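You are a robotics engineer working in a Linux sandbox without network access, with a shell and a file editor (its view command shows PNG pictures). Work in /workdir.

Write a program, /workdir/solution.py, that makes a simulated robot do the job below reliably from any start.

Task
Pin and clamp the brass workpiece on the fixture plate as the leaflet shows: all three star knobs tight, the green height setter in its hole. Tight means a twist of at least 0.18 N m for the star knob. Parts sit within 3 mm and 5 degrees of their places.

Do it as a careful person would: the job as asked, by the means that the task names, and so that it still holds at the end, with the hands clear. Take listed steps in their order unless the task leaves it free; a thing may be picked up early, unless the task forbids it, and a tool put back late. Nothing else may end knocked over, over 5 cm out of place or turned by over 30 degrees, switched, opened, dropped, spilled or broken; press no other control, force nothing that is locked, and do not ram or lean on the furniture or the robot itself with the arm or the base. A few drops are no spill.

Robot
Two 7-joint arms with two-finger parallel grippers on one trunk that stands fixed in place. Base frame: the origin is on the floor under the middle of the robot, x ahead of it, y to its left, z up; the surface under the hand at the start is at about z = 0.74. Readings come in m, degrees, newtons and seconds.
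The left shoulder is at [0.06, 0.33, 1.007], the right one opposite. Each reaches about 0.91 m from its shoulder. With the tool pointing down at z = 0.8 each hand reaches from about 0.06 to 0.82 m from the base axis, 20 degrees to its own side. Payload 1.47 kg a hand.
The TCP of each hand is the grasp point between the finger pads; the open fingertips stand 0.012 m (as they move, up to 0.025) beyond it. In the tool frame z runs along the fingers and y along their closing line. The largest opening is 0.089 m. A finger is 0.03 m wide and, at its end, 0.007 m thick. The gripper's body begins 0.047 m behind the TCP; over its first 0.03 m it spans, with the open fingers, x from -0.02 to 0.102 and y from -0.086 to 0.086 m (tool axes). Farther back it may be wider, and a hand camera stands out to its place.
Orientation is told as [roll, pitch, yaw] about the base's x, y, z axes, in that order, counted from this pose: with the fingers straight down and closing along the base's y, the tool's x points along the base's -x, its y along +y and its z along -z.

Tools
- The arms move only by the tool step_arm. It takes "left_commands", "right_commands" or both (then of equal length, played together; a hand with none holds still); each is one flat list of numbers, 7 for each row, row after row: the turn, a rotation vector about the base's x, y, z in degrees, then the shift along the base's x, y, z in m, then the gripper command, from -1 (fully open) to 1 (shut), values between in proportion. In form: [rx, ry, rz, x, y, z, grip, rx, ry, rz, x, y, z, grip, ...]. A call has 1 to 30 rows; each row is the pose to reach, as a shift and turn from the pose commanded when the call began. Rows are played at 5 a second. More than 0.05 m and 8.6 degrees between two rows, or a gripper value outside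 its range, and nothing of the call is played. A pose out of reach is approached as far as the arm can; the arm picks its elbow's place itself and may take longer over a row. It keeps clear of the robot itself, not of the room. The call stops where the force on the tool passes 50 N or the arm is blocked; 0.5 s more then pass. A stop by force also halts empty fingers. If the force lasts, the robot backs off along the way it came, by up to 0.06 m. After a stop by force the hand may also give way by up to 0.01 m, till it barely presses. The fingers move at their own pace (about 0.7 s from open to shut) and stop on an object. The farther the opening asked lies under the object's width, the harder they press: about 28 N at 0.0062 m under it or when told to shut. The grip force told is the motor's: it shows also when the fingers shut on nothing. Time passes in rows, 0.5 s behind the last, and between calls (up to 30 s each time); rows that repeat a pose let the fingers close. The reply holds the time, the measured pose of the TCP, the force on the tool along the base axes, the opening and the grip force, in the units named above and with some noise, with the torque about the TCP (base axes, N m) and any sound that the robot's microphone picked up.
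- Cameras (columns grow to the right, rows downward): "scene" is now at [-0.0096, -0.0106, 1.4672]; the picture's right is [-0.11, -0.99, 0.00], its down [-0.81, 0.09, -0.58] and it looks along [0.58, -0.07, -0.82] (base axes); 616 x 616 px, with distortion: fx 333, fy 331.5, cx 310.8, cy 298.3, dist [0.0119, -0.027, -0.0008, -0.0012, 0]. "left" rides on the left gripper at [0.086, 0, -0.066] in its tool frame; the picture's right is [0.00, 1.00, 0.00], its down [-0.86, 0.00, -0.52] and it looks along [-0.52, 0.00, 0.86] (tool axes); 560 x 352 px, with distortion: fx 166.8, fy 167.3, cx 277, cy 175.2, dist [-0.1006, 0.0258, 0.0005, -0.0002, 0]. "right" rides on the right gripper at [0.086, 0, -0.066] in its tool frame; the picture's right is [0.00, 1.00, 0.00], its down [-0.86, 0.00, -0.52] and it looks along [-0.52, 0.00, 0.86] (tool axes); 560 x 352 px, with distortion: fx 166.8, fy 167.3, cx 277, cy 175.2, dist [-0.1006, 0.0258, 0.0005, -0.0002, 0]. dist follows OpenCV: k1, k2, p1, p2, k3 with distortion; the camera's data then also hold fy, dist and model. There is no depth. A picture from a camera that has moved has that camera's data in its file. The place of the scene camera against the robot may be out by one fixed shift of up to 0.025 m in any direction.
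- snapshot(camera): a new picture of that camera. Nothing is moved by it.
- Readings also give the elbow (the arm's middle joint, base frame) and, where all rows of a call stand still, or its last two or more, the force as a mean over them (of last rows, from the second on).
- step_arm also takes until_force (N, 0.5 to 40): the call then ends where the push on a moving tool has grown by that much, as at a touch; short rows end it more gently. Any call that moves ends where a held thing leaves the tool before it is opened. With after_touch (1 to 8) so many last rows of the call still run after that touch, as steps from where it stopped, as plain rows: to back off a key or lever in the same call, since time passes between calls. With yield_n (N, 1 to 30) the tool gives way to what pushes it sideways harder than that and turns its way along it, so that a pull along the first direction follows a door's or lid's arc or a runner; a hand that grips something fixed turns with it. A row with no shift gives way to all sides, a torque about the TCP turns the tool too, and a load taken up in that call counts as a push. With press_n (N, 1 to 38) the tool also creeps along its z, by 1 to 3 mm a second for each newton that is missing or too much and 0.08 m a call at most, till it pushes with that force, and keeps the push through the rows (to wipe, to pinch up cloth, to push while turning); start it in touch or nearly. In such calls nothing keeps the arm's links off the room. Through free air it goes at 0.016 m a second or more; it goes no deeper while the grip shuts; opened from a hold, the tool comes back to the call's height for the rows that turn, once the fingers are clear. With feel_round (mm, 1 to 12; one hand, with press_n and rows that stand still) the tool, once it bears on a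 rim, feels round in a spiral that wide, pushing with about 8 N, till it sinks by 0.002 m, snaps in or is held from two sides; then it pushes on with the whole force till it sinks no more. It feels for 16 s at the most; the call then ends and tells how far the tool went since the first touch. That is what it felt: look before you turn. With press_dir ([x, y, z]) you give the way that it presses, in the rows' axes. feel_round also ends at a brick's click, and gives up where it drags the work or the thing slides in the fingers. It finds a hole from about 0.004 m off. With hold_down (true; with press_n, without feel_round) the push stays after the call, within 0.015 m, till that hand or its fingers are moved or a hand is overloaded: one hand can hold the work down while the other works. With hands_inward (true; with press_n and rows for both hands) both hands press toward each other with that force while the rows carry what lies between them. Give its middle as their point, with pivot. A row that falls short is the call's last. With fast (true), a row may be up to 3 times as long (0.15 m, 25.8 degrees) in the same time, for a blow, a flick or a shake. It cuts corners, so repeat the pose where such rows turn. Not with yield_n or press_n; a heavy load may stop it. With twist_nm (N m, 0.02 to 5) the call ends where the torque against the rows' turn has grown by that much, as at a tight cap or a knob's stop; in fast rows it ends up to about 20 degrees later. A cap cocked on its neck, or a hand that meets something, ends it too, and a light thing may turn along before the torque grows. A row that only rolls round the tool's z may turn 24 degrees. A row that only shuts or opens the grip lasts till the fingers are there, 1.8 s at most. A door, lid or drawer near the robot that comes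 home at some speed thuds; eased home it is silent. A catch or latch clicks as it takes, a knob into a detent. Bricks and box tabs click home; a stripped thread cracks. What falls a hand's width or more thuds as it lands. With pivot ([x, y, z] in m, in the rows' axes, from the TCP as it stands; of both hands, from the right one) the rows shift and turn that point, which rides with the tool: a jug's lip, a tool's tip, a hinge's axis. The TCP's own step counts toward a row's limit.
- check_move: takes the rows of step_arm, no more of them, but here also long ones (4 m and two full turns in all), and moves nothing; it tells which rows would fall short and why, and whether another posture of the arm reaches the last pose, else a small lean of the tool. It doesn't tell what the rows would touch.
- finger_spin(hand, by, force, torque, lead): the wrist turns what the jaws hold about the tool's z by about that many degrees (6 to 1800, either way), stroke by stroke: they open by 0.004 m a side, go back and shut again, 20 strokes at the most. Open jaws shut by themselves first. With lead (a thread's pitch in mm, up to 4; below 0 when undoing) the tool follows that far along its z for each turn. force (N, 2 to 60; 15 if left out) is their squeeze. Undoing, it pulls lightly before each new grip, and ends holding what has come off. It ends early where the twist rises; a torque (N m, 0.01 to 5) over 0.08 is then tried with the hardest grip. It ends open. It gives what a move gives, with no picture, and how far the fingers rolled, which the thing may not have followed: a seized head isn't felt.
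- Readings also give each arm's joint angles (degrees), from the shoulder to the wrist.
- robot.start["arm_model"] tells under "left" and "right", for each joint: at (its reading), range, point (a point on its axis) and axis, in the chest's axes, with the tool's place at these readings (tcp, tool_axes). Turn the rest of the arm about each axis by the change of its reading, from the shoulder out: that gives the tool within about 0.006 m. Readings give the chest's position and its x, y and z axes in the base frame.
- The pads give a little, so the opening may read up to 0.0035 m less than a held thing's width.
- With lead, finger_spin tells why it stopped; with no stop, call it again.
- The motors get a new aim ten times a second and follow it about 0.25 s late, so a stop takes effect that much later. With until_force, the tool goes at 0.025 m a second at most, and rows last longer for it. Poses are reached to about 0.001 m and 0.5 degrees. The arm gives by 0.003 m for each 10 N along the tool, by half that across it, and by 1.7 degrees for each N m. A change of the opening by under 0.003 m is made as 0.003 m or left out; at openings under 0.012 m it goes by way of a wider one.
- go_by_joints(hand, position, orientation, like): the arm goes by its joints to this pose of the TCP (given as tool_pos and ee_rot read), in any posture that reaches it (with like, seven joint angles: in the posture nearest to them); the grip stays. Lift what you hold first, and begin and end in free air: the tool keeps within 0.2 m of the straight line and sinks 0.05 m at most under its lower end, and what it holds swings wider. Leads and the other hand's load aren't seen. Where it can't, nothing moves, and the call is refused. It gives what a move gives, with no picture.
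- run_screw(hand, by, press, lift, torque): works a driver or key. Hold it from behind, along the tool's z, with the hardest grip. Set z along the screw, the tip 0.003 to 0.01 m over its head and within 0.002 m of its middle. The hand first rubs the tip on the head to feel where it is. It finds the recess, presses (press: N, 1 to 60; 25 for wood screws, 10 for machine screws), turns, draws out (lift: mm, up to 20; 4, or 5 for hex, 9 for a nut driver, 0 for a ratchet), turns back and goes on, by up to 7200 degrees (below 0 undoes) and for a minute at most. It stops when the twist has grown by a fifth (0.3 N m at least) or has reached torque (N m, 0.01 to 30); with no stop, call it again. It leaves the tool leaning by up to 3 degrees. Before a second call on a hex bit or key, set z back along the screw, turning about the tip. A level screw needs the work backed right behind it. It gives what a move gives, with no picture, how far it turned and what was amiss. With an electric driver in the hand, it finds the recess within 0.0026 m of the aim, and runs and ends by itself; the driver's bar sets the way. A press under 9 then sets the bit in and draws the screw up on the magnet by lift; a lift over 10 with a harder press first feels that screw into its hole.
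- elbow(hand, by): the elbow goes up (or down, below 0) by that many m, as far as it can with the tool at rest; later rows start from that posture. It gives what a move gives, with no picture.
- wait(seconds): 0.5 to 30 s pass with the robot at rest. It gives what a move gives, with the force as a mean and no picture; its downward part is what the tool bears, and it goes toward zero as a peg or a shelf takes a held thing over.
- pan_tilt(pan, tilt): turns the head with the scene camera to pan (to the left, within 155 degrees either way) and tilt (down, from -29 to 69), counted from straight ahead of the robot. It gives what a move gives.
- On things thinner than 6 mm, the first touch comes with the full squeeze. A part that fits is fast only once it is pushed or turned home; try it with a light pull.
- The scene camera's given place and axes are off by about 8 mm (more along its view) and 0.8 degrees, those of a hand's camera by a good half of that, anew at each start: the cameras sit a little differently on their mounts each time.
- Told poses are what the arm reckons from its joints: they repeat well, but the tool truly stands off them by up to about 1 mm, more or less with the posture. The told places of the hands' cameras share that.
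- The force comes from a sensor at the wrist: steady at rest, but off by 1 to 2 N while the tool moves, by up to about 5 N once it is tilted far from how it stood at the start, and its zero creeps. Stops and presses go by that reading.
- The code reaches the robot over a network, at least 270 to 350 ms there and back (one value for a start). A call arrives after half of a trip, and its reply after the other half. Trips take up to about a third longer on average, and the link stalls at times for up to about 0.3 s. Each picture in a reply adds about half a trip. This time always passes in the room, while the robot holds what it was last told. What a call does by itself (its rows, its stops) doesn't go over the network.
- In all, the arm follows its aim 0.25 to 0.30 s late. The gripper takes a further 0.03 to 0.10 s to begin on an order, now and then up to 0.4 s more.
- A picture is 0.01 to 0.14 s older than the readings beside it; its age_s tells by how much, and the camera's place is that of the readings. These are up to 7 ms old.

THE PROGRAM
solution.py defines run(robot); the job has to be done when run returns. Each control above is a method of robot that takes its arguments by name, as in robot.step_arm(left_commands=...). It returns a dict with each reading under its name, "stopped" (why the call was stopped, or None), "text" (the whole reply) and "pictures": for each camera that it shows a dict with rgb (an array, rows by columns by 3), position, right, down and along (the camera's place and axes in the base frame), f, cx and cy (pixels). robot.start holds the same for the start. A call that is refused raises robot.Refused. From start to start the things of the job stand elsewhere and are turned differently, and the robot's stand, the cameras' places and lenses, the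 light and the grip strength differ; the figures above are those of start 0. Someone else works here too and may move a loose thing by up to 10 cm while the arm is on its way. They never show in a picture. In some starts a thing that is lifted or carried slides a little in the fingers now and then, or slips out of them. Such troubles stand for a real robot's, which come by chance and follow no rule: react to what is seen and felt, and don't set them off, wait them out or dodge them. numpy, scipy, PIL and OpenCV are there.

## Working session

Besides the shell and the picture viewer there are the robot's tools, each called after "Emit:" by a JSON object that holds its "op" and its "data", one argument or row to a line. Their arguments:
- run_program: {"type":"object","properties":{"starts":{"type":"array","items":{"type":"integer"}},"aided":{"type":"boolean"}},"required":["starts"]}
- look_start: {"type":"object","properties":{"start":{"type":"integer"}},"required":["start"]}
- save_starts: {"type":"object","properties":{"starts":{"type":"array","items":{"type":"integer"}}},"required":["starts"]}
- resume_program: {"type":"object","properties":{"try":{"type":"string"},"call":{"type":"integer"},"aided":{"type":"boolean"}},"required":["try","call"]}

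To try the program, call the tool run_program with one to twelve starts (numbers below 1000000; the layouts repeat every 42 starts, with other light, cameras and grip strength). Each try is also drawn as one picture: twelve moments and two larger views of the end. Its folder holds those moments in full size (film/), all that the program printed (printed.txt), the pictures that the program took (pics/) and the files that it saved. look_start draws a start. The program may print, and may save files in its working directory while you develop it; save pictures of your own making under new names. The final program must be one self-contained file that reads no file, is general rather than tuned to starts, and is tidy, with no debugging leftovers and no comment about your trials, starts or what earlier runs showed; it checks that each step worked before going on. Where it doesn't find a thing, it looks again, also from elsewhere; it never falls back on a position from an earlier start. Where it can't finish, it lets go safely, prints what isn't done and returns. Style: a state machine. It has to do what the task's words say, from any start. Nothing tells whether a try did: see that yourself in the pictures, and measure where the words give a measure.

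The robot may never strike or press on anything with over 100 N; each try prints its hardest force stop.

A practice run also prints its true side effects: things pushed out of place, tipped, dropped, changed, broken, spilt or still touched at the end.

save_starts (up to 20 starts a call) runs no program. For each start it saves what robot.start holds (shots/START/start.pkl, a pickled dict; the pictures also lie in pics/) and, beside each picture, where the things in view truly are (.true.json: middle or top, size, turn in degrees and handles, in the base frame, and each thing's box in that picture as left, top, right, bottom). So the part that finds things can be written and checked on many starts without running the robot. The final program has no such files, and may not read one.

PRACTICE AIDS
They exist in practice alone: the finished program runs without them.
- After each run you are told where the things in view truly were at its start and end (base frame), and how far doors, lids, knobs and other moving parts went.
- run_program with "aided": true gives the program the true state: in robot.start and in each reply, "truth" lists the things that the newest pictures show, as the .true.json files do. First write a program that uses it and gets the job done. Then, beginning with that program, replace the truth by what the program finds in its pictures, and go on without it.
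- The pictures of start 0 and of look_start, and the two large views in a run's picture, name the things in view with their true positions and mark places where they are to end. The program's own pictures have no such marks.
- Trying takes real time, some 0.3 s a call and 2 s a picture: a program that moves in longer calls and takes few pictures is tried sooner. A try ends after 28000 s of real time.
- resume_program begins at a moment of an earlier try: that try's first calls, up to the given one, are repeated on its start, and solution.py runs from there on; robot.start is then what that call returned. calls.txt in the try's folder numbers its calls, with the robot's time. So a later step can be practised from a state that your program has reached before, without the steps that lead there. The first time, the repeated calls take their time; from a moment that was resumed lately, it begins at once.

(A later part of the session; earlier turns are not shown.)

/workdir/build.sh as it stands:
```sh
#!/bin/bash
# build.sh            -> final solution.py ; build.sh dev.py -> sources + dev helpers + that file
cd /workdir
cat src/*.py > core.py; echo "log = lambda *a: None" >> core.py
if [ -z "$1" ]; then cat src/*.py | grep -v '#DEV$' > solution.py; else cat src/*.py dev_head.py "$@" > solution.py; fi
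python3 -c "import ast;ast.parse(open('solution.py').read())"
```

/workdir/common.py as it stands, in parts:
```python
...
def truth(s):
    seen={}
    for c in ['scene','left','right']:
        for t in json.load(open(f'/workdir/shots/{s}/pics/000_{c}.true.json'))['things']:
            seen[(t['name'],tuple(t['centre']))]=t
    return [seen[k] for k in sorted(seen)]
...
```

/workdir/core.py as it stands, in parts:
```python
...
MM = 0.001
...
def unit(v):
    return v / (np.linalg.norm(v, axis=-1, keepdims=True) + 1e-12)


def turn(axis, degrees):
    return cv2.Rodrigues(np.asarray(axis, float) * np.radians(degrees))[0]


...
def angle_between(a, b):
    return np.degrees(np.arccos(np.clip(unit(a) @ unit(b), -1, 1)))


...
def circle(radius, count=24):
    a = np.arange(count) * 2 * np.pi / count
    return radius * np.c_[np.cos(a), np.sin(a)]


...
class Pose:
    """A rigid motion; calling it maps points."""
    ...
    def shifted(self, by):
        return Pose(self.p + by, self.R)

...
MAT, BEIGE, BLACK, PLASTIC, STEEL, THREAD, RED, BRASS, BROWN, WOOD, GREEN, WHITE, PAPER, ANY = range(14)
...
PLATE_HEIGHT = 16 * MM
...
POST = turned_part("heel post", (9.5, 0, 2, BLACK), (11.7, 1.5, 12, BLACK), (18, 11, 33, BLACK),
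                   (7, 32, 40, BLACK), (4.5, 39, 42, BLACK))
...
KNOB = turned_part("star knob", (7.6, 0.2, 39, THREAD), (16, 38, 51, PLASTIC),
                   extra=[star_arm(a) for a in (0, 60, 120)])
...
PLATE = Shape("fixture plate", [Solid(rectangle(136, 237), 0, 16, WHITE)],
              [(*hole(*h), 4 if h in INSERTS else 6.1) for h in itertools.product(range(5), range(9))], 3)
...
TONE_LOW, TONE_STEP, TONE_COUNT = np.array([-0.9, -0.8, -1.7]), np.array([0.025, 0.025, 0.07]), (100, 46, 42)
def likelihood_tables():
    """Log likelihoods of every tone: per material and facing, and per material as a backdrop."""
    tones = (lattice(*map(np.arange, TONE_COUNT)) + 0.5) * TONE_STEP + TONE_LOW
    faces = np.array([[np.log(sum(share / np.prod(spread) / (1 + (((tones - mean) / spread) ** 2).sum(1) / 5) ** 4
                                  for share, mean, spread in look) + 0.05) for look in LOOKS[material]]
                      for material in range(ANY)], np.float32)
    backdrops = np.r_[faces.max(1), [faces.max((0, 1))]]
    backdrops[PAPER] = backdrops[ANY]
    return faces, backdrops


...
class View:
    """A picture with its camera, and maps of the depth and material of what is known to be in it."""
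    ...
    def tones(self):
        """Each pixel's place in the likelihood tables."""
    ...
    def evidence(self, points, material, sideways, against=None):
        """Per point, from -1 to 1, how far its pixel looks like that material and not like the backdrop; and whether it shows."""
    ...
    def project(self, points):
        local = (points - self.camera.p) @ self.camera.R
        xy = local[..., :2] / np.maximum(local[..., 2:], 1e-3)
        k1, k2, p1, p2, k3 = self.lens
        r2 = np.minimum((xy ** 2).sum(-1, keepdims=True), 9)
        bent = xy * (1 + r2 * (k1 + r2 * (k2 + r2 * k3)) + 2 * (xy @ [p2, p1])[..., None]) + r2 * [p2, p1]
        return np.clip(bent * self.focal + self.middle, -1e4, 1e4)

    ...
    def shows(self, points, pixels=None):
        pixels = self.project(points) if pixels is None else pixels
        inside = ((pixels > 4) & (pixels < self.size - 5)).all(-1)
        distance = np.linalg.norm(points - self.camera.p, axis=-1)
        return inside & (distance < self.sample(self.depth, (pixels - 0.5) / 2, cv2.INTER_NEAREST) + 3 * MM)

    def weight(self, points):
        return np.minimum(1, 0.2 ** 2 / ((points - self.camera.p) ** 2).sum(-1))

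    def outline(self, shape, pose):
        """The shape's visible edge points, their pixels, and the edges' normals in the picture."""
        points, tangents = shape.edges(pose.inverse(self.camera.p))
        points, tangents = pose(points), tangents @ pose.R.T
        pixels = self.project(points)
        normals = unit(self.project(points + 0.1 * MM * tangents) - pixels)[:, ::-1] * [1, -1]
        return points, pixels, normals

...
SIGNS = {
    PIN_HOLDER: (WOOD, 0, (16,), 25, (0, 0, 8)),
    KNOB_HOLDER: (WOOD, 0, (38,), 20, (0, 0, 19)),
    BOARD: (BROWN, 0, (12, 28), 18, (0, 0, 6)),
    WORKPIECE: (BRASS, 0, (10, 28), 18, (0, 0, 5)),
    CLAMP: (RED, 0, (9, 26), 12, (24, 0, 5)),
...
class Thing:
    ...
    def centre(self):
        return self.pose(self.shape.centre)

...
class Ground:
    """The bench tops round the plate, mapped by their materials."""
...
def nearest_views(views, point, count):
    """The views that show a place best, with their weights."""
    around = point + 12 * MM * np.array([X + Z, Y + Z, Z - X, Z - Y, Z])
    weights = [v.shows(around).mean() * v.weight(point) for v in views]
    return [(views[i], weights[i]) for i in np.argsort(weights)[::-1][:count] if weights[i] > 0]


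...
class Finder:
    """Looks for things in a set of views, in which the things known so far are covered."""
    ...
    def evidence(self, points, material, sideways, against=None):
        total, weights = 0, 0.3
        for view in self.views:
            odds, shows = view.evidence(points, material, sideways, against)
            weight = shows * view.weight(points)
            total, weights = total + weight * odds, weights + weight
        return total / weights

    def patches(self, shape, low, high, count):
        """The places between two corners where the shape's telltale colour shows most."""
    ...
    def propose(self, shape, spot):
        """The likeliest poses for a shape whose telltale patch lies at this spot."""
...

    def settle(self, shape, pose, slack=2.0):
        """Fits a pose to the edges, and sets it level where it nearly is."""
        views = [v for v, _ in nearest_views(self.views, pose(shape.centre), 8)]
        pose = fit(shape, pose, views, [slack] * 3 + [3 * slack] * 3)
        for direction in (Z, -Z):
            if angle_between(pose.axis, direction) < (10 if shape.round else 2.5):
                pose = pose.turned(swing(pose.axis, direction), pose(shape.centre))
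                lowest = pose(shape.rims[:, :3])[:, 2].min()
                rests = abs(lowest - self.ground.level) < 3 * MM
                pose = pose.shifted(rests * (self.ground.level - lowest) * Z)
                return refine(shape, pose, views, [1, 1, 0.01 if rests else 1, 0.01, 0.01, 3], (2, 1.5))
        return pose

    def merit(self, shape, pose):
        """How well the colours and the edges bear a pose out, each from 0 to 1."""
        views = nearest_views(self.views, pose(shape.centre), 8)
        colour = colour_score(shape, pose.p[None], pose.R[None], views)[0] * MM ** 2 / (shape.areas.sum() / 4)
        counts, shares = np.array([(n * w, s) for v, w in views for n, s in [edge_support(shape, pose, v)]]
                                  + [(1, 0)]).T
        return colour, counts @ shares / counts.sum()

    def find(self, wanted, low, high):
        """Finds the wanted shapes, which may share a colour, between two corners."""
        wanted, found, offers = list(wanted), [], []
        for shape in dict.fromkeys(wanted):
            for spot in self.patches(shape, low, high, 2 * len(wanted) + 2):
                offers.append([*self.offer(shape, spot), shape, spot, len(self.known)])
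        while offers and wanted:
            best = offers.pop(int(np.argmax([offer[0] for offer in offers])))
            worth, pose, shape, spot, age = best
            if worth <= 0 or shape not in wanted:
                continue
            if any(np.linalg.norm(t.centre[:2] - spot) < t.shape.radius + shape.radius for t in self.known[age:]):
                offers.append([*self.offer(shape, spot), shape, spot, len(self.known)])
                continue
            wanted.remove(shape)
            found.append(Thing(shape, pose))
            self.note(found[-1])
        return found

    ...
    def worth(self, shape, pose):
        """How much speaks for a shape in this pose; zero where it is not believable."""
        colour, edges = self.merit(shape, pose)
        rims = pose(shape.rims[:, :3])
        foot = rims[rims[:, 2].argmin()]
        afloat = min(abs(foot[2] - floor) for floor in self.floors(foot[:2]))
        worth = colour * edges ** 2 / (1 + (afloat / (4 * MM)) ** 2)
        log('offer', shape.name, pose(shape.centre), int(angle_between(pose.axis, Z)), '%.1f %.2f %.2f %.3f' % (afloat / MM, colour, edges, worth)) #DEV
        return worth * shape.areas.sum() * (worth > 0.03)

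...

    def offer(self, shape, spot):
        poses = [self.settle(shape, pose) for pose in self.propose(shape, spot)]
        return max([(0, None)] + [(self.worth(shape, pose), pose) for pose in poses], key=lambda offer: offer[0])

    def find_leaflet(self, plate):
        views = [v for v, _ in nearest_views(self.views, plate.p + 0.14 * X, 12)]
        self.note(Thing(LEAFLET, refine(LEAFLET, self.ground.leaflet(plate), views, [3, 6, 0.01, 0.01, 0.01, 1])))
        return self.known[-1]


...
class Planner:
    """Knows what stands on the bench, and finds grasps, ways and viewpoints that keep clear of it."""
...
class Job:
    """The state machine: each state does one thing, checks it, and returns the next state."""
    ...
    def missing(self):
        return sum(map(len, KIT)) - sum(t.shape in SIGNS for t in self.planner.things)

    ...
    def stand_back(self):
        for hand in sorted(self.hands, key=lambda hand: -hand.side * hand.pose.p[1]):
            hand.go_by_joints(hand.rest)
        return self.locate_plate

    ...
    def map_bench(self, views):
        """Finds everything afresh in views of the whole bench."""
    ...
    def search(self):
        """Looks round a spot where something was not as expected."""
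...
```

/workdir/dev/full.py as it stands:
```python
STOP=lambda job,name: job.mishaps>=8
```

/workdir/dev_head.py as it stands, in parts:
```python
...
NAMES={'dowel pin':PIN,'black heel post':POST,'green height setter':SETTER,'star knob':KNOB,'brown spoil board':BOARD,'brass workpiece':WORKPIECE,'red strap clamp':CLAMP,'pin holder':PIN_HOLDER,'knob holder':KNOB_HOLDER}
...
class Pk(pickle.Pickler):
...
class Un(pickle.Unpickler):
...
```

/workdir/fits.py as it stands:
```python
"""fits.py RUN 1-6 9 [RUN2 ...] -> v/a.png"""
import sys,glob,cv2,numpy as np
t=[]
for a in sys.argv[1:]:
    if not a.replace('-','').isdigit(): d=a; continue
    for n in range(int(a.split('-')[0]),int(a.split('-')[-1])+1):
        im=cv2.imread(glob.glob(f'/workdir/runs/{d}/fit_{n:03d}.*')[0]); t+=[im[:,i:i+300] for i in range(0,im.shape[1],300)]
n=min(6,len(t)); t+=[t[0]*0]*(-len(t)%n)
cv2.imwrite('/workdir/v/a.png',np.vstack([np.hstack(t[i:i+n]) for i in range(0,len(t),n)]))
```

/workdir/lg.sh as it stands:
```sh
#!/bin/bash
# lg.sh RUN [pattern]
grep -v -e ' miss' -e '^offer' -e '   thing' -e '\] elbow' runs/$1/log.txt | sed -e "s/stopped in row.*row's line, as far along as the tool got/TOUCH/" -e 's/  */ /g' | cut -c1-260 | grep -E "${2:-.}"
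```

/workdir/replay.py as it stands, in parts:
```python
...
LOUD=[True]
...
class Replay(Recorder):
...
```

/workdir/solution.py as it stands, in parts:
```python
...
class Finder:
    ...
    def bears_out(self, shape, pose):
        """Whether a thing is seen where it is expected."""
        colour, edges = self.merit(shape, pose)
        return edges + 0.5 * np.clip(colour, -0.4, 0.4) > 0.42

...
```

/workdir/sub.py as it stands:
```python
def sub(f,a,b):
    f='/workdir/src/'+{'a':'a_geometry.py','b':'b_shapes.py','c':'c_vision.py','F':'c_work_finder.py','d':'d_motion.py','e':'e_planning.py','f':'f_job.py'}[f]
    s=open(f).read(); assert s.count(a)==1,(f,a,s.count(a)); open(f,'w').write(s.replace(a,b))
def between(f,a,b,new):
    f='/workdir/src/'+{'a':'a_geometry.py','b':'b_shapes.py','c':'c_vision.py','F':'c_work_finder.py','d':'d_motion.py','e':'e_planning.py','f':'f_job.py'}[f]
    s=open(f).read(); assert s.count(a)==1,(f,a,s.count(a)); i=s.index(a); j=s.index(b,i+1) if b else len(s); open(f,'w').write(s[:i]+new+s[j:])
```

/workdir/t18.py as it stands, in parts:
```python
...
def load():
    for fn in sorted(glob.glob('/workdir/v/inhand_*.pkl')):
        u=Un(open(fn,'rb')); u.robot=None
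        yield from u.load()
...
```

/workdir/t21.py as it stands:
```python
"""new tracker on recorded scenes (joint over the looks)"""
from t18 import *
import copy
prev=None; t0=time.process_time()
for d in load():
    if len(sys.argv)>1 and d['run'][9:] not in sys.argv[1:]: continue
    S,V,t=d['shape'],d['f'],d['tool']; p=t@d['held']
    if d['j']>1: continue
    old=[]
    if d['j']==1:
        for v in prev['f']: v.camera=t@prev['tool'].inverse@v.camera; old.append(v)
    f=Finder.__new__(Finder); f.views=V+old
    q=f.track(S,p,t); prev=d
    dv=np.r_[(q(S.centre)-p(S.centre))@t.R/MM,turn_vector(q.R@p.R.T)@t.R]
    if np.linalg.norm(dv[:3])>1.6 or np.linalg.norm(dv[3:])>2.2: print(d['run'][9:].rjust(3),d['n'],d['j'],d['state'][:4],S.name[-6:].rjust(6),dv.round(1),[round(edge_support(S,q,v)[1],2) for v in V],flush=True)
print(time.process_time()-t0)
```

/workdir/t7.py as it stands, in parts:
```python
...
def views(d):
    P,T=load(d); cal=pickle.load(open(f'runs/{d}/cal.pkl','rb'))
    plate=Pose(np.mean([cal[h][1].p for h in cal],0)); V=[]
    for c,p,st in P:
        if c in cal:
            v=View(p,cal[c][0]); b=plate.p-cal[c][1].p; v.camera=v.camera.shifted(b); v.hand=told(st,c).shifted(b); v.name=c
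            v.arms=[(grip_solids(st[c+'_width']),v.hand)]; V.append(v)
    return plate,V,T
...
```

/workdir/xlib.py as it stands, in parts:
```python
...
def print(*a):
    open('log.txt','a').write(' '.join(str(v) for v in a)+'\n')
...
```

```bash
cd /workdir && ls runs/009_*/cal.pkl | tr '\n' ' '; (python3 t8.py -q 009_start0 009_start3 009_start8 009_start4 009_start16 > v/o1.txt 2>&1 & python3 t8.py -q 009_start12 009_start14 009_start20 009_start17 009_start40 > v/o2.txt 2>&1; wait); cat v/o1.txt v/o2.txt | cut -c1-250
```

```text
runs/009_start0/cal.pkl runs/009_start12/cal.pkl runs/009_start14/cal.pkl runs/009_start20/cal.pkl runs/009_start21/cal.pkl runs/009_start3/cal.pkl runs/009_start8/cal.pkl 009_start0 leaflet [5.953 2.801] 0.6 12.4
   clutter 31776 0.9
009_start3 leaflet [2.332 4.729] 0.1 11.0
   clutter 30561 0.8
009_start8 leaflet [ 6.872 -1.861] -0.3 9.6
   clutter 29367 0.7
Traceback (most recent call last):
  File "/workdir/t8.py", line 7, in <module>
    plate,V,T=views(d); t0=time.time()
              ~~~~~^^^
  File "/workdir/t7.py", line 3, in views
    P,T=load(d); cal=pickle.load(open(f'runs/{d}/cal.pkl','rb'))
                                 ~~~~^^^^^^^^^^^^^^^^^^^^^^^^^^
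FileNotFoundError: [Errno 2] No such file or directory: 'runs/009_start4/cal.pkl'
009_start12 leaflet [2.607 3.384] 0.3 12.6
    MISSING  (9.9s)
   clutter 30362 0.8
009_start14 leaflet [ 5.725 -4.636] 0.2 10.9
     knob 0.9,0.4,-1.4 t95/99 | knob -33.9,8.5,1.0 t130/124 (11.2s)
   clutter 40072 1.2
009_start20 leaflet [ 4.82  -2.962] -0.2 11.7
   clutter 30415 0.7
Traceback (most recent call last):
  File "/workdir/t8.py", line 7, in <module>
    plate,V,T=views(d); t0=time.time()
              ~~~~~^^^
  File "/workdir/t7.py", line 3, in views
    P,T=load(d); cal=pickle.load(open(f'runs/{d}/cal.pkl','rb'))
                                 ~~~~^^^^^^^^^^^^^^^^^^^^^^^^^^
FileNotFoundError: [Errno 2] No such file or directory: 'runs/009_start17/cal.pkl'
```

```bash
cd /workdir && (python3 t8.py -v 009_start12 > v/o1.txt 2>&1 & python3 t8.py -v 009_start14 > v/o2.txt 2>&1; wait); grep -v "clamp\|holder\|board\|workp" v/o1.txt | cut -c1-200 | tail -50; python3 - <<'EOF'
from t7 import *
for d in ('009_start12','009_start14'):
    P,T=load(d)
    for t in T:
        if t['name'] in ('dowel pin','black heel post','star knob'): print(d,t['name'],t['centre'],t['tilt'],t['yaw'])
EOF
```

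```text
009_start12 leaflet [2.607 3.384] 0.3 12.2
offer height setter [ 0.62  -0.12   0.755] 0 0.0 0.67 0.66 0.296
     setter -0.5,-1.2,-0.2 t0/0 (0.9s)
offer star knob [ 0.395 -0.199  0.754] 89 0.5 0.83 0.60 0.291
offer star knob [ 0.628 -0.268  0.754] 89 0.4 0.92 0.64 0.370
offer star knob [ 0.508 -0.391  0.754] 89 0.7 0.85 0.65 0.347
offer star knob [ 0.631 -0.076  0.773] 162 2.1 0.11 0.30 0.008
offer star knob [ 0.629 -0.078  0.773] 154 2.6 0.10 0.24 0.004
offer star knob [0.754 0.107 0.748] 67 7.4 0.03 0.27 0.000
offer star knob [0.727 0.112 0.773] 138 1.2 0.09 0.32 0.009
offer heel post [ 0.612 -0.253  0.747] 125 7.2 0.83 0.38 0.028
offer heel post [ 0.613 -0.255  0.747] 69 5.1 0.79 0.36 0.040
offer heel post [ 0.611 -0.255  0.749] 110 3.7 0.79 0.33 0.046
offer heel post [ 0.61  -0.253  0.749] 49 8.5 0.80 0.42 0.025
offer heel post [ 0.402 -0.177  0.751] 110 1.3 0.77 0.40 0.110
offer heel post [ 0.403 -0.18   0.754] 76 3.5 0.77 0.34 0.050
offer heel post [ 0.405 -0.177  0.754] 61 0.6 0.73 0.37 0.095
offer heel post [ 0.402 -0.18   0.752] 138 5.1 0.77 0.41 0.051
offer heel post [ 0.513 -0.412  0.755] 57 0.0 0.72 0.36 0.095
offer heel post [ 0.51  -0.416  0.751] 119 2.7 0.71 0.38 0.071
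offer heel post [ 0.511 -0.414  0.75 ] 54 5.8 0.73 0.39 0.036
offer heel post [ 0.513 -0.415  0.749] 129 5.8 0.75 0.40 0.039
offer heel post [ 0.63  -0.075  0.761] 0 0.0 0.62 0.71 0.308
offer heel post [0.734 0.117 0.761] 0 0.0 0.59 0.74 0.327
    MISSING knob -1.0,-0.8,0.1 t89/90 | knob -1.0,-0.3,-0.4 t89/90 | knob -0.3,-0.7,-0.1 t89/90 | post -0.9,-0.9,-0.2 t0/0 | post -0.8,-0.5,-0.2 t0/0 (9.8s)
offer dowel pin [0.477 0.046 0.758] 0 0.0 0.57 0.71 0.284
offer dowel pin [0.35  0.185 0.758] 0 0.0 0.48 0.70 0.237
     pin -0.8,-0.7,-0.2 t0/0 | pin -0.6,0.1,-0.2 t0/0 (2.5s)
   clutter 30362 0.7
009_start12 dowel pin [0.351, 0.185, 0.758] 0 -153.0
009_start12 dowel pin [0.478, 0.047, 0.758] 0 109.0
009_start12 black heel post [0.735, 0.118, 0.761] 0 121.0
009_start12 black heel post [0.631, -0.075, 0.761] 0 73.0
009_start12 black heel post [0.543, -0.035, 0.766] 0 101.0
009_start12 star knob [0.509, -0.391, 0.754] 90 9.0
009_start12 star knob [0.629, -0.267, 0.754] 90 -133.0
009_start12 star knob [0.395, -0.198, 0.754] 90 153.0
009_start14 dowel pin [0.385, 0.142, 0.758] 0 8.0
009_start14 dowel pin [0.371, 0.284, 0.758] 0 -43.0
009_start14 black heel post [0.39, 0.331, 0.761] 0 -53.0
009_start14 black heel post [0.654, -0.096, 0.761] 0 -37.0
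009_start14 black heel post [0.613, -0.004, 0.761] 0 -100.0
009_start14 star knob [0.589, -0.098, 0.759] 99 145.0
009_start14 star knob [0.723, -0.178, 0.769] 124 97.0
009_start14 star knob [0.68, -0.315, 0.754] 90 -70.0
```

```bash
cd /workdir && cat > t23.py <<'EOF'
from t7 import *
import core
core.log=print
np.set_printoptions(suppress=True, precision=3, linewidth=200)
plate,V,T=views('009_start12'); ground=Ground(V,plate)
F=Finder(V,ground,[Thing(PLATE,plate)])
p=np.array([0.5425,-0.035,0.767])
for v in V:
    o,s=v.evidence(p[None],BLACK,1); print(v.name,o,s,v.weight(p).round(2),end=' | ')
print(F.evidence(p[None],BLACK,1))
print(F.patches(POST,plate.p[:2]-.12,plate.p[:2]+.12,20))
print(F.merit(POST,Pose((0.5425,-0.035,0.745))))
print([F.worth(POST,q) for q in F.propose(POST,p[:2])], F.offer(POST,p[:2])[0])
t=[]
for v,w in nearest_views(V,p,6):
    c=v.project(p); k=3; im=cv2.warpAffine(v.rgb,np.array([[k,0,150-k*c[0]],[0,k,150-k*c[1]]]),(300,300),flags=cv2.INTER_CUBIC); t.append(im)
cv2.imwrite('v/a.png',np.hstack(t)[...,::-1])
EOF
python3 t23.py
```

```text
left [1.] [ True] 0.25 | left [1.] [ True] 0.37 | left [-0.954] [ True] 0.79 | left [1.] [ True] 0.41 | left [1.] [ True] 0.93 | left [1.] [ True] 1.0 | left [1.] [ True] 0.67 | left [-0.001] [ True] 1.0 | left [-1.] [ True] 1.0 | left [1.] [ True] 0.49 | left [-1.] [False] 0.75 | right [1.] [ True] 0.14 | right [0.] [False] 0.18 | right [1.] [ True] 0.42 | right [1.] [ True] 0.27 | right [1.] [ True] 0.85 | right [1.] [ True] 0.81 | right [-1.] [ True] 0.85 | right [-1.] [ True] 1.0 | right [0.109] [ True] 0.91 | right [1.] [ True] 0.22 | right [-1.] [False] 0.37 | [0.262]
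[[ 0.397 -0.176]
 [ 0.635 -0.076]
 [ 0.542 -0.031]]
(np.float64(-0.06624969113108718), np.float64(0.6062352295402542))
[] 0
```

View /workdir/v/a.png

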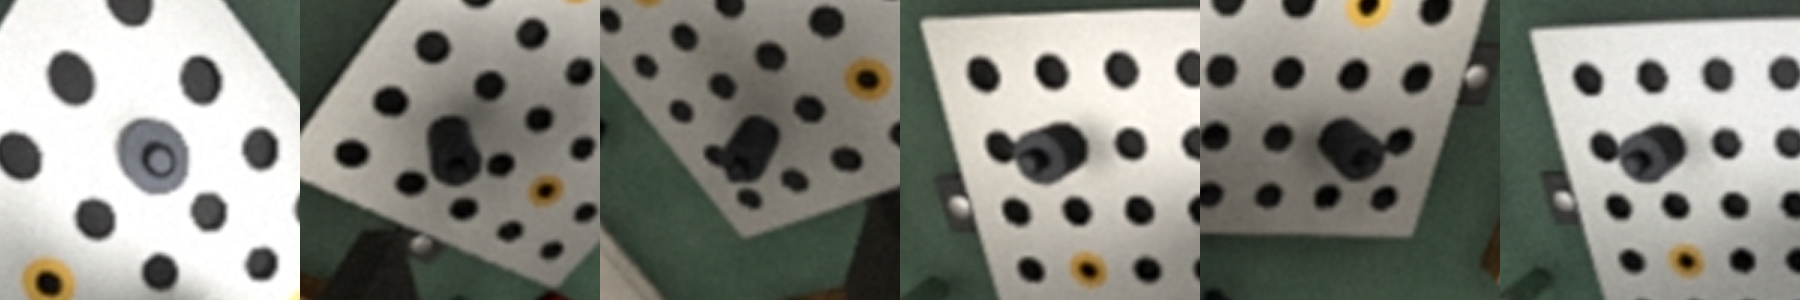

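```bash
cd /workdir && cat > t23.py <<'EOF'
from t7 import *
import core
np.set_printoptions(suppress=True, precision=2, linewidth=200)
plate,V,T=views('009_start12'); ground=Ground(V,plate)
F=Finder(V,ground,[Thing(PLATE,plate)])
pose=Pose((0.5425,-0.035,0.745)); S=POST
def tone(v,pts):
    px=np.clip(v.project(pts)+.5,0,v.size-1).astype(int); return (np.array(np.unravel_index(v.tones[px[:,1],px[:,0]],TONE_COUNT)).T+.5)*TONE_STEP+TONE_LOW
for v,w in nearest_views(V,pose(S.centre),8):
    pts=pose(S.skin); f=(unit(v.camera.p-pts)*S.normals).sum(1)>.4; side=S.normals[:,2]<.5; up=pts[:,2]>.757
    o=[]
    for m in (f&side&up,f&~side&up):
        if m.any(): o+=[np.median(tone(v,pts[m]),0),v.evidence(pts[m],BLACK,side[m].astype(int))[0].mean().round(2)]
    print(*o,'plate',tone(v,plate([[.0125,.0125,.016],[.0125,-.0125,.016],[-.0375,-.0375,.016]])).ravel())
EOF
python3 t23.py
```

```text
[0.19 0.2  0.47] -0.32 plate [0.19 0.14 1.07 0.21 0.14 1.   0.19 0.11 0.79]
[ 0.2   0.14 -0.89] -0.13 [ 0.19  0.16 -0.68] 0.41 plate [0.21 0.14 0.93 0.19 0.14 1.   0.19 0.14 1.07]
[ 0.21  0.19 -0.82] 0.23 [ 0.21  0.17 -0.61] 0.33 plate [0.24 0.14 0.79 0.21 0.14 0.79 0.21 0.14 1.14]
[ 0.19  0.19 -0.75] 0.11 [0.21 0.19 0.02] 0.19 plate [0.21 0.14 1.   0.21 0.14 1.   0.21 0.14 0.72]
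[ 0.21  0.16 -0.82] -0.18 [ 0.21  0.16 -0.51] 0.31 plate [0.21 0.11 0.72 0.21 0.14 0.93 0.24 0.16 1.21]
[ 0.21  0.19 -0.68] -0.22 [0.21 0.19 0.05] 0.08 plate [0.21 0.14 1.   0.21 0.14 1.   0.21 0.14 0.79]
[ 0.21  0.19 -0.68] -0.29 [ 0.21  0.16 -0.37] 0.25 plate [0.24 0.14 0.72 0.24 0.11 0.58 0.21 0.14 1.07]
[ 0.19  0.19 -0.54] -0.29 [0.21 0.19 0.09] 0.1 plate [0.21 0.16 1.14 0.21 0.14 1.14 0.21 0.14 1.  ]
```

```bash
cd /workdir && python3 - <<'EOF'
from sub import *
between('c','    BLACK: [[','    PLASTIC:','''    BLACK: [[(0.55, (0.18, 0.19, -0.45), (0.03, 0.03, 0.25)), (0.25, (0.08, 0.09, -0.4), (0.04, 0.035, 0.2)),
             (0.2, (0.2, 0.185, 0.05), (0.02, 0.02, 0.3))],
            [(0.5, (0, 0.08, -1.1), (0.05, 0.045, 0.22)), (0.25, (0.15, 0.18, -0.9), (0.045, 0.035, 0.22)),
             (0.25, (0.2, 0.17, -0.72), (0.022, 0.028, 0.2))]],
''')
EOF
./build.sh dev/full.py; python3 t23.py | cut -c1-60; (python3 t8.py -v 009_start12 > v/o1.txt 2>&1 & python3 t8.py -v 009_start14 > v/o2.txt 2>&1; wait); grep  "post" v/o1.txt | cut -c1-200 | tail -5; grep "knob" v/o2.txt | grep -v holder | cut -c1-200
```

```text
[0.19 0.2  0.47] -0.03 plate [0.19 0.14 1.07 0.21 0.14 1.   
[ 0.2   0.14 -0.89] 0.01 [ 0.19  0.16 -0.68] 0.4 plate [0.21
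[ 0.21  0.19 -0.82] 0.36 [ 0.21  0.17 -0.61] 0.33 plate [0.2
[ 0.19  0.19 -0.75] 0.26 [0.21 0.19 0.02] 0.3 plate [0.21 0.
[ 0.21  0.16 -0.82] 0.02 [ 0.21  0.16 -0.51] 0.32 plate [0.2
[ 0.21  0.19 -0.68] 0.13 [0.21 0.19 0.05] 0.27 plate [0.21 0
[ 0.21  0.19 -0.68] -0.01 [ 0.21  0.16 -0.37] 0.32 plate [0.
[ 0.19  0.19 -0.54] 0.02 [0.21 0.19 0.09] 0.3 plate [0.21 0.
offer heel post [ 0.512 -0.412  0.751] 136 5.3 0.74 0.47 0.058
offer heel post [ 0.63  -0.075  0.761] 0 0.0 0.61 0.71 0.305
offer heel post [0.734 0.117 0.761] 0 0.0 0.59 0.75 0.328
offer heel post [ 0.542 -0.036  0.766] 0 0.1 0.04 0.73 0.021
    MISSING knob -1.0,-0.8,0.1 t89/90 | knob -1.0,-0.3,-0.4 t89/90 | knob -0.3,-0.7,-0.1 t89/90 | post -1.0,-0.9,-0.2 t0/0 | post -0.8,-0.5,-0.2 t0/0 (9.7s)
offer star knob [ 0.59  -0.098  0.758] 95 0.0 0.71 0.60 0.255
offer star knob [ 0.622 -0.085  0.753] 88 1.9 0.52 0.41 0.071
offer star knob [ 0.605 -0.079  0.772] 179 0.0 0.45 0.27 0.034
offer star knob [ 0.589 -0.09   0.768] 140 5.8 0.54 0.34 0.020
offer star knob [ 0.613 -0.004  0.776] 163 0.9 0.09 0.30 0.008
offer star knob [ 0.609 -0.007  0.767] 147 7.9 0.11 0.22 0.001
offer star knob [ 0.645 -0.309  0.751] 91 5.7 0.38 0.47 0.028
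offer star knob [ 0.68  -0.316  0.754] 89 0.8 0.51 0.66 0.217
offer star knob [ 0.634 -0.089  0.753] 64 4.3 0.11 0.25 0.003
offer star knob [ 0.646 -0.094  0.773] 143 1.8 0.10 0.29 0.007
offer star knob [ 0.653 -0.096  0.775] 159 0.2 0.10 0.33 0.011
offer star knob [ 0.689 -0.17   0.771] 130 0.9 0.18 0.46 0.037
offer star knob [ 0.728 -0.18   0.756] 98 3.5 0.22 0.45 0.026
offer star knob [ 0.725 -0.172  0.745] 75 6.1 0.21 0.46 0.014
     knob 0.8,0.4,-1.5 t95/99 | knob -0.1,-1.4,-0.4 t89/90 | post -0.0,0.1,-0.4 t0/0 | post 0.3,0.3,-0.4 t0/0 | post -0.4,0.9,-0.4 t0/0 | knob -34.5,8.2,1.6 t130/124 (10.7s)
```

```bash
cd /workdir && cat > t23.py <<'EOF'
from t7 import *
import core
core.log=print
np.set_printoptions(suppress=True, precision=3, linewidth=200)
plate,V,T=views('009_start14'); ground=Ground(V,plate)
F=Finder(V,ground,[Thing(PLATE,plate)]); lf=F.find_leaflet(plate)
p=np.array([0.723,-0.178,0.769]); R=turn(Z,97)@turn(X,124); pose=Pose(p-R@KNOB.centre,R)
print(pose.p,pose(KNOB.height*Z), F.merit(KNOB,pose)); q=F.settle(KNOB,pose); print(F.worth(KNOB,q))
print(F.patches(KNOB,p[:2]-.06,p[:2]+.06,20))
t=[]
for v,w in nearest_views(V,p,6):
    c=v.project(p); k=4; im=cv2.warpAffine(v.rgb,np.array([[k,0,150-k*c[0]],[0,k,150-k*c[1]]]),(300,300),flags=cv2.INTER_CUBIC); im=(255*(im/255.)**0.7).astype(np.uint8)
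    pts,px,_=v.outline(KNOB,q)
    for a,ok in zip(px,v.shows(pts,px)): cv2.circle(im,tuple(np.round((a-c)*k+150).astype(int).tolist()),0,(255,0,255) if ok else (0,255,255),-1)
    t.append(im)
cv2.imwrite('v/a.png',np.hstack(t)[...,::-1])
EOF
python3 t23.py
```

```text
[ 0.697 -0.181  0.787] [ 0.749 -0.175  0.751] (np.float64(-0.602348134296684), np.float64(0.2603598848515825))
offer star knob [ 0.723 -0.178  0.77 ] 121 0.6 -0.61 0.34 -0.067
-0.0
[[ 0.696 -0.175]]
```

View /workdir/v/a.png

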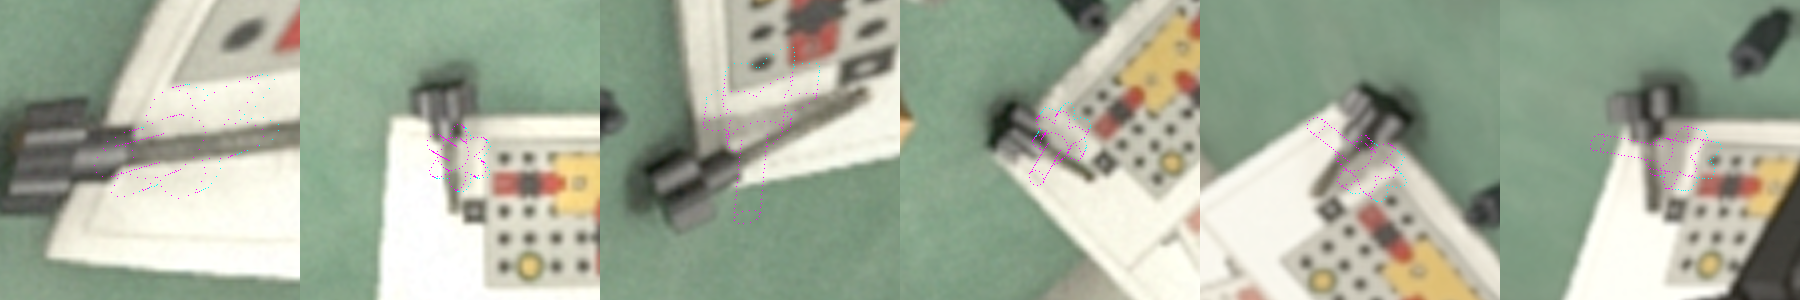

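```bash
cd /workdir && sed -i 's/turn(Z,97)/turn(Z,277)/' t23.py && cat >> t23.py <<'EOF'
def tone(v,pts):
    px=np.clip(v.project(pts)+.5,0,v.size-1).astype(int); return (np.array(np.unravel_index(v.tones[px[:,1],px[:,0]],TONE_COUNT)).T+.5)*TONE_STEP+TONE_LOW
for v,w in nearest_views(V,p,8):
    pts=q(np.arange(3,36,3)[:,None]*Z*MM); h=q(np.arange(44,62,2)[:,None]*Z*MM)
    print(np.median(tone(v,pts),0),v.evidence(pts,THREAD,1)[0].mean().round(2),np.median(tone(v,h),0),v.evidence(h,PLASTIC,1)[0].mean().round(2),round(w,2))
EOF
python3 t23.py
```

```text
[ 0.749 -0.175  0.787] [ 0.697 -0.181  0.751] (np.float64(0.204326838321775), np.float64(0.6611687090125008))
offer star knob [ 0.723 -0.179  0.769] 123 1.1 0.19 0.69 0.086
0.00039893237279884654
[[ 0.696 -0.175]]
[ 0.237  0.062 -0.125] -0.18 [ 0.237  0.162 -0.335] 0.59 0.42
[0.237 0.062 0.015] -0.38 [ 0.237  0.188 -0.405] 0.25 0.33
[ 0.237  0.037 -0.125] -0.4 [ 0.213  0.088 -0.755] 0.46 0.28
[ 0.237  0.012 -0.125] -0.25 [ 0.213  0.137 -0.405] -0.61 0.26
[ 0.263  0.037 -0.055] -0.31 [ 0.237  0.137 -0.405] -0.46 0.24
[ 0.237  0.062 -0.195] -0.26 [ 0.237  0.113 -1.035] 0.3 0.2
[0.263 0.062 0.225] -0.18 [ 0.237  0.162 -0.265] -0.52 0.17
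[ 0.237  0.037 -0.265] -0.26 [ 0.213  0.113 -0.545] 1.0 0.11
```

```bash
cd /workdir && cat > t24.py <<'EOF'
"""dump the first survey's views of runs -> v/survey_RUN.pkl"""
from replay import *
LOUD[0]=False
for run in sys.argv[1:]:
    job=Job(Replay(run,0))
    def dump(views):
        for v in views: v.__dict__.pop('smooth',None); v.__dict__.pop('tones',None)
        with open(f'/workdir/v/survey_{run}.pkl','wb') as f: Pk(f).dump((job.planner.plate,views))
    job.map_bench=dump
    job.stand_back()()(); print(run,job.planner.plate.p,flush=True)
EOF
cat > t25.py <<'EOF'
"""finder regression on dumped surveys: t25.py [-v] RUN..."""
from replay import *
from common import truth
import t7
LOUD[0]='-v' in sys.argv
W=[]
_w=Finder.worth
for run in [a for a in sys.argv[1:] if a[0]!='-']:
    os.chdir('/workdir'); T=truth(int(run.split('start')[1])%42); t0=time.process_time()
    if run.startswith('009'):
        plate,V0,T=t7.views(run); plate=Pose(plate.p); V=[]
        for v in V0:
            n=View.__new__(View); n.__dict__=v.__dict__; n.camera=Pose(v.camera.p,v.camera.R); V.append(n)
    else:
        u=Un(open(f'/workdir/v/survey_{run}.pkl','rb')); u.robot=None; plate,V=u.load()
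    os.chdir('/workdir/runs/tmp')
    job=Job.__new__(Job); job.planner=Planner(None,plate); job.places=[]; job.false_finds=[]
    rec={}
    def worth(s,shape,pose):
        w=_w(s,shape,pose); rec[id(pose)]=(w/shape.areas.sum(),pose); return w
    Finder.worth=worth
    job.map_bench(V); o=[]; low=[]
    found=[t for t in job.planner.things if t.shape in SIGNS]
    for g in found:
        c=[t for t in T if NAMES.get(t['name']) is g.shape]; w=rec[id(g.pose)][0]
        if w<.1: low.append('%s %.2f'%(g.shape.name[-5:],w))
        if not c: continue
        t=min(c,key=lambda t:np.linalg.norm(g.centre-t['centre'])); e=(g.centre-t['centre'])*1000; tilt=angle_between(g.pose.axis,Z)
        if np.abs(e).max()>2.8 or abs(tilt-t.get('tilt',0))>4: o.append('%s %s e%s t%d/%d w%.2f'%(g.shape.name.split()[-1],g.centre.round(3),e.round(0),tilt,t.get('tilt',0),w))
    print(run,'missing',job.missing(),'|'.join(o),'LOW' if low else '',*low,'%.0fs'%(time.process_time()-t0),flush=True)
EOF
python3 - <<'EOF'
from sub import *
sub('c','backdrops[PAPER] = backdrops[ANY]','backdrops[PAPER] = np.maximum(backdrops[PAPER], backdrops[ANY] - 1.5)')
sub('F','''        worth = colour * edges ** 2 / (1''','''        worth = (colour + max(0, edges - 0.55)) * edges ** 2 / (1''')
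sub('F','''    def settle(self''','''    def plugged(self, shape):
        """The poses in which a round shape seems to stand in a hole of the plate."""
        plate = next(thing.pose for thing in self.known if thing.shape is PLATE)
        poses = [plate.shifted(plate.R @ (x, y, PLATE_HEIGHT - 11.5 * MM)) for x, y, _ in PLATE.holes]
        return [pose for pose in poses if shape.round and self.merit(shape, pose)[1] > 0.42]

    def settle(self''')
between('F','        for shape in dict.fromkeys(wanted):','            wanted.remove(shape)','''
        def add(shape, spot, seeds):
            poses = [self.settle(shape, pose) for pose in seeds or self.propose(shape, spot)]
            worth, pose = max([(0, None)] + [(self.worth(shape, pose), pose) for pose in poses], key=lambda offer: offer[0])
            offers.append((worth, pose, shape, spot, seeds, len(self.known)))

        for shape in dict.fromkeys(wanted):
            for spot in self.patches(shape, low, high, 2 * len(wanted) + 2):
                add(shape, spot, [])
            for pose in self.plugged(shape):
                add(shape, pose.p[:2], [pose])
        while offers and wanted:
            worth, pose, shape, spot, seeds, age = offers.pop(int(np.argmax([offer[0] for offer in offers])))
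            if worth <= 0 or shape not in wanted:
                continue
            if any(np.linalg.norm(t.centre[:2] - spot) < t.shape.radius + shape.radius for t in self.known[age:]):
                add(shape, spot, seeds)
                continue
''')
between('F','    def offer(self','    def find_leaflet','')
EOF
./build.sh dev/full.py
(python3 t24.py 015_start{86,87,88,90,91,93} > v/o1.txt 2>&1 & python3 t24.py 015_start{97,99,100,103,104,108} > v/o2.txt 2>&1; wait); cat v/o1.txt v/o2.txt | tail -14
```

```text
015_start86 [ 0.5687 -0.1091  0.74  ]
015_start87 [ 0.6172 -0.1095  0.7395]
015_start88 [ 0.6173 -0.0591  0.7401]
015_start90 [ 0.6686 -0.01    0.74  ]
015_start91 [ 0.6174 -0.0103  0.7398]
015_start93 [0.5686 0.0405 0.7404]
015_start97 [0.5692 0.0403 0.7397]
015_start99 [ 0.618  -0.061   0.7388]
015_start100 [ 0.5673 -0.0608  0.739 ]
015_start103 [ 0.5172 -0.0096  0.7396]
015_start104 [ 0.6188 -0.11    0.74  ]
015_start108 [ 0.5688 -0.0595  0.7401]
```

```bash
cd /workdir && cat > ft.sh <<'EOF'
(python3 t25.py 009_start{12,0,3} 015_start{86,87,88,90,91,93} > v/o1.txt 2>&1 & python3 t25.py 009_start{14,8,20} 015_start{97,99,100,103,104,108} > v/o2.txt 2>&1; wait); cat v/o1.txt v/o2.txt | cut -c1-260
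EOF
bash ft.sh
```

```text
009_start12 missing 0   36s
009_start0 missing 0   34s
009_start3 missing 0  LOW l pin 0.10 31s
015_start86 missing 0   36s
015_start87 missing 0  LOW l pin 0.09 34s
015_start88 missing 1 knob [ 0.53 -0.07  0.75] e[-1.  2. -0.] t84/78 w0.11  37s
015_start90 missing 0   33s
015_start91 missing 0   35s
015_start93 missing 1 clamp [0.71 0.32 0.75] e[0. 1. 1.] t4/0 w0.92  34s
009_start14 missing 0   36s
009_start8 missing 0  LOW  post 0.09 34s
009_start20 missing 0   34s
015_start97 missing 0   38s
015_start99 missing 0   35s
015_start100 missing 0   35s
015_start103 missing 0   37s
015_start104 missing 0   35s
015_start108 missing 0   33s
```

```bash
cd /workdir && for r in 88 93; do grep -E "STATE (survey|choose)|   thing" runs/015_start$r/log.txt | head -38 | awk '{printf "%s | ", $0} END {print ""}' | sed -e 's/   thing //g' -e 's/  */ /g'; done; (python3 t25.py -v 015_start88 > v/o1.txt & python3 t25.py -v 015_start93 > v/o2.txt; wait); grep "offer dowel" v/o1.txt v/o2.txt
```

```text
leaflet [0.919 0.008 0.873] 90 | pin holder [0.662 0.186 0.748] 0 | knob holder [ 0.683 -0.309 0.759] 0 | spoil board [ 0.491 -0.31 0.746] 0 | workpiece [ 0.581 -0.419 0.745] 0 | strap clamp [0.526 0.278 0.745] 2 | strap clamp [0.459 0.127 0.745] 0 | strap clamp [ 0.744 -0.058 0.745] 0 | height setter [0.464 0.048 0.755] 0 | star knob [ 0.746 -0.178 0.754] 88 | star knob [ 0.546 -0.155 0.758] 98 | heel post [0.52 0.166 0.761] 0 | heel post [0.512 0.232 0.761] 0 | star knob [ 0.53 -0.072 0.75 ] 86 | dowel pin [0.558 0.083 0.758] 0 | dowel pin [0.746 0.194 0.758] 0 | STATE survey 95.1 60 34 | leaflet [0.918 0.014 0.873] 90 | pin holder [0.662 0.186 0.748] 0 | knob holder [ 0.683 -0.309 0.759] 0 | spoil board [ 0.491 -0.309 0.746] 0 | workpiece [ 0.581 -0.419 0.745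] 0 | strap clamp [0.526 0.277 0.745] 0 | strap clamp [0.459 0.127 0.745] 0 | strap clamp [ 0.744 -0.058 0.745] 0 | height setter [0.464 0.048 0.755] 0 | star knob [ 0.746 -0.178 0.754] 88 | star knob [ 0.546 -0.155 0.759] 98 | heel post [0.52 0.166 0.761] 0 | heel post [0.512 0.232 0.761] 0 | heel post [ 0.526 -0.091 0.751] 111 | star knob [ 0.53 -0.072 0.75 ] 77 | dowel pin [0.558 0.083 0.758] 0 | dowel pin [0.746 0.194 0.758] 0 | STATE choose 203.9 110 60 | STATE choose 297.4 148 65 | STATE choose 412.2 213 74 | STATE choose 470.0 246 77 | 
leaflet [0.861 0.073 0.873] 89 | pin holder [0.613 0.286 0.748] 0 | knob holder [ 0.634 -0.21 0.759] 0 | spoil board [ 0.786 -0.217 0.746] 0 | workpiece [ 0.593 -0.379 0.745] 0 | strap clamp [0.7 0.161 0.745] 0 | strap clamp [0.428 0.124 0.745] 0 | strap clamp [0.709 0.323 0.746] 4 | height setter [ 0.407 -0.003 0.755] 0 | star knob [ 0.595 -0.073 0.761] 102 | star knob [ 0.655 -0.034 0.758] 95 | star knob [ 0.409 -0.092 0.754] 89 | heel post [0.709 0.109 0.761] 0 | heel post [0.406 0.341 0.761] 0 | heel post [0.788 0.357 0.761] 0 | dowel pin [0.515 0.196 0.758] 0 | STATE survey 94.7 65 31 | leaflet [0.86 0.071 0.873] 90 | pin holder [0.613 0.286 0.748] 0 | knob holder [ 0.634 -0.209 0.759] 0 | spoil board [ 0.786 -0.217 0.746] 0 | workpiece [ 0.593 -0.379 0.745] 0 | strap clamp [0.709 0.323 0.745] 0 | strap clamp [0.701 0.161 0.745] 0 | strap clamp [0.428 0.124 0.745] 0 | height setter [ 0.408 -0.003 0.755] 0 | star knob [ 0.409 -0.092 0.755] 89 | heel post [0.709 0.109 0.761] 0 | heel post [0.788 0.357 0.761] 0 | heel post [0.406 0.34 0.761] 0 | star knob [ 0.655 -0.034 0.757] 98 | star knob [ 0.595 -0.073 0.76 ] 103 | dowel pin [0.514 0.196 0.758] 0 | dowel pin [0.732 0.004 0.758] 0 | STATE choose 199.5 116 56 | STATE choose 275.2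 146 59 | STATE choose 324.4 173 64 | STATE choose 379.2 203 66 | 
v/o1.txt:offer dowel pin [0.75 0.19 0.76] 0 0.0 0.52 0.64 0.247
v/o1.txt:offer dowel pin [0.56 0.08 0.76] 0 0.0 0.57 0.64 0.264
v/o1.txt:offer dowel pin [ 0.71 -0.33  0.74] 87 5.7 0.22 0.10 0.001
v/o1.txt:offer dowel pin [ 0.71 -0.33  0.74] 91 3.7 0.21 0.13 0.002
v/o1.txt:offer dowel pin [ 0.71 -0.33  0.74] 97 4.7 0.21 0.15 0.002
v/o1.txt:offer dowel pin [ 0.71 -0.33  0.74] 78 8.7 0.22 0.07 0.000
v/o2.txt:offer dowel pin [0.51 0.2  0.76] 0 0.0 0.55 0.71 0.356
```

```bash
cd /workdir && for r in 90 108 103; do ./lg.sh 015_start$r 'fit' | tail -1; done; grep -h "fetch" runs/015*/log.txt | grep fit | awk '{print $4,$5,$0}' | python3 -c "
import sys,re,collections
D=collections.defaultdict(list)
for l in sys.stdin:
    m=re.search(r'fetch (\D+?) \[.*merit \[\s*(\S+)\s+(\S+?)\s*\]',l); D[m[1]].append(round(float(m[3])+.5*min(.4,max(-.4,float(m[2]))),2))
for k,v in D.items(): print(k,sorted(v)[:8],len(v))
"; grep -h "seated" runs/015*/log.txt | grep fit | python3 -c "
import sys,re,collections
D=collections.defaultdict(list)
for l in sys.stdin:
    m=re.search(r'seated (\D+?) \[.*merit \[\s*(\S+)\s+(\S+?)\s*\]',l); D[m[1]].append(round(float(m[3])+.5*min(.4,max(-.4,float(m[2]))),2))
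for k,v in D.items(): print('seated',k,sorted(v)[:8],len(v))
"; python3 fits.py 015_start90 $(ls runs/015_start90/fit_* | tail -1 | grep -o '[0-9]\{3\}.png' | cut -c1-3 | sed 's/^0*//') 015_start108 $(ls runs/015_start108/fit_* | tail -1 | grep -o '[0-9]\{3\}.png' | cut -c1-3| sed 's/^0*//')
```

```text
 fit 45 fetch star knob [ 0.26 -0.74 0.02] [ 0.04 -0.02 -1.9 ] merit [-0.56 0.07] [0.07]
 fit 34 fetch strap clamp [0. 0. 0.] [0. 0. 0.] merit [-0.82 0. ] [0.0]
 fit 42 fetch strap clamp [-0.18 -0.22 -0.11] [ 0.31 -0.36 -0.14] merit [0.81 0.86] [0.87]
dowel pin [0.51, 0.57, 0.57, 0.6, 0.65, 0.67, 0.68, 0.69] 24
spoil board [0.94, 0.95, 0.95, 0.97, 0.97, 0.97, 0.99, 0.99] 12
workpiece [1.08, 1.09, 1.09, 1.09, 1.1, 1.1, 1.1, 1.11] 11
heel post [0.84, 0.85, 0.87, 0.87, 0.88, 0.89, 0.89, 0.9] 29
strap clamp [-0.2, 1.04, 1.05, 1.05, 1.06, 1.06, 1.06, 1.06] 23
star knob [-0.13, 0.66, 0.66, 0.68, 0.73, 0.76, 0.82, 0.82] 15
height setter [0.82, 0.92, 0.96] 3
seated dowel pin [0.43, 0.51, 0.53, 0.53, 0.57, 0.59, 0.6, 0.61] 24
seated spoil board [0.95, 0.95, 1.0, 1.01, 1.01, 1.02, 1.02, 1.03] 11
seated workpiece [0.92, 0.94, 0.94, 0.96, 0.97, 0.97, 0.98, 0.99] 10
seated heel post [0.65, 0.66, 0.67, 0.67, 0.68, 0.68, 0.69, 0.69] 29
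seated strap clamp [0.83, 0.89, 0.91, 0.92, 0.94, 0.94, 0.95, 0.95] 19
seated star knob [0.08, 0.43, 0.45, 0.58, 0.59, 0.6, 0.61, 0.61] 12
seated height setter [0.8, 0.86, 0.9] 3
```

View /workdir/v/a.png

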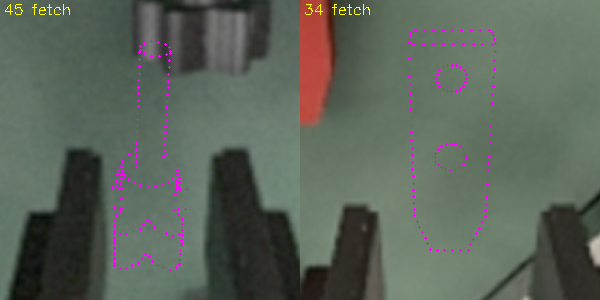

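```bash
cd /workdir && python3 - <<'EOF'
from sub import *
sub('F','np.clip(colour, -0.4, 0.4) > 0.42','np.clip(colour, -0.4, 0.4) > 0.38')
EOF
echo "STOP=lambda job,name: job.mishaps>=12" > dev/full.py; ./build.sh dev/full.py; python3 -m pyflakes solution.py 2>/dev/null | head
```

```text
(no output)
```

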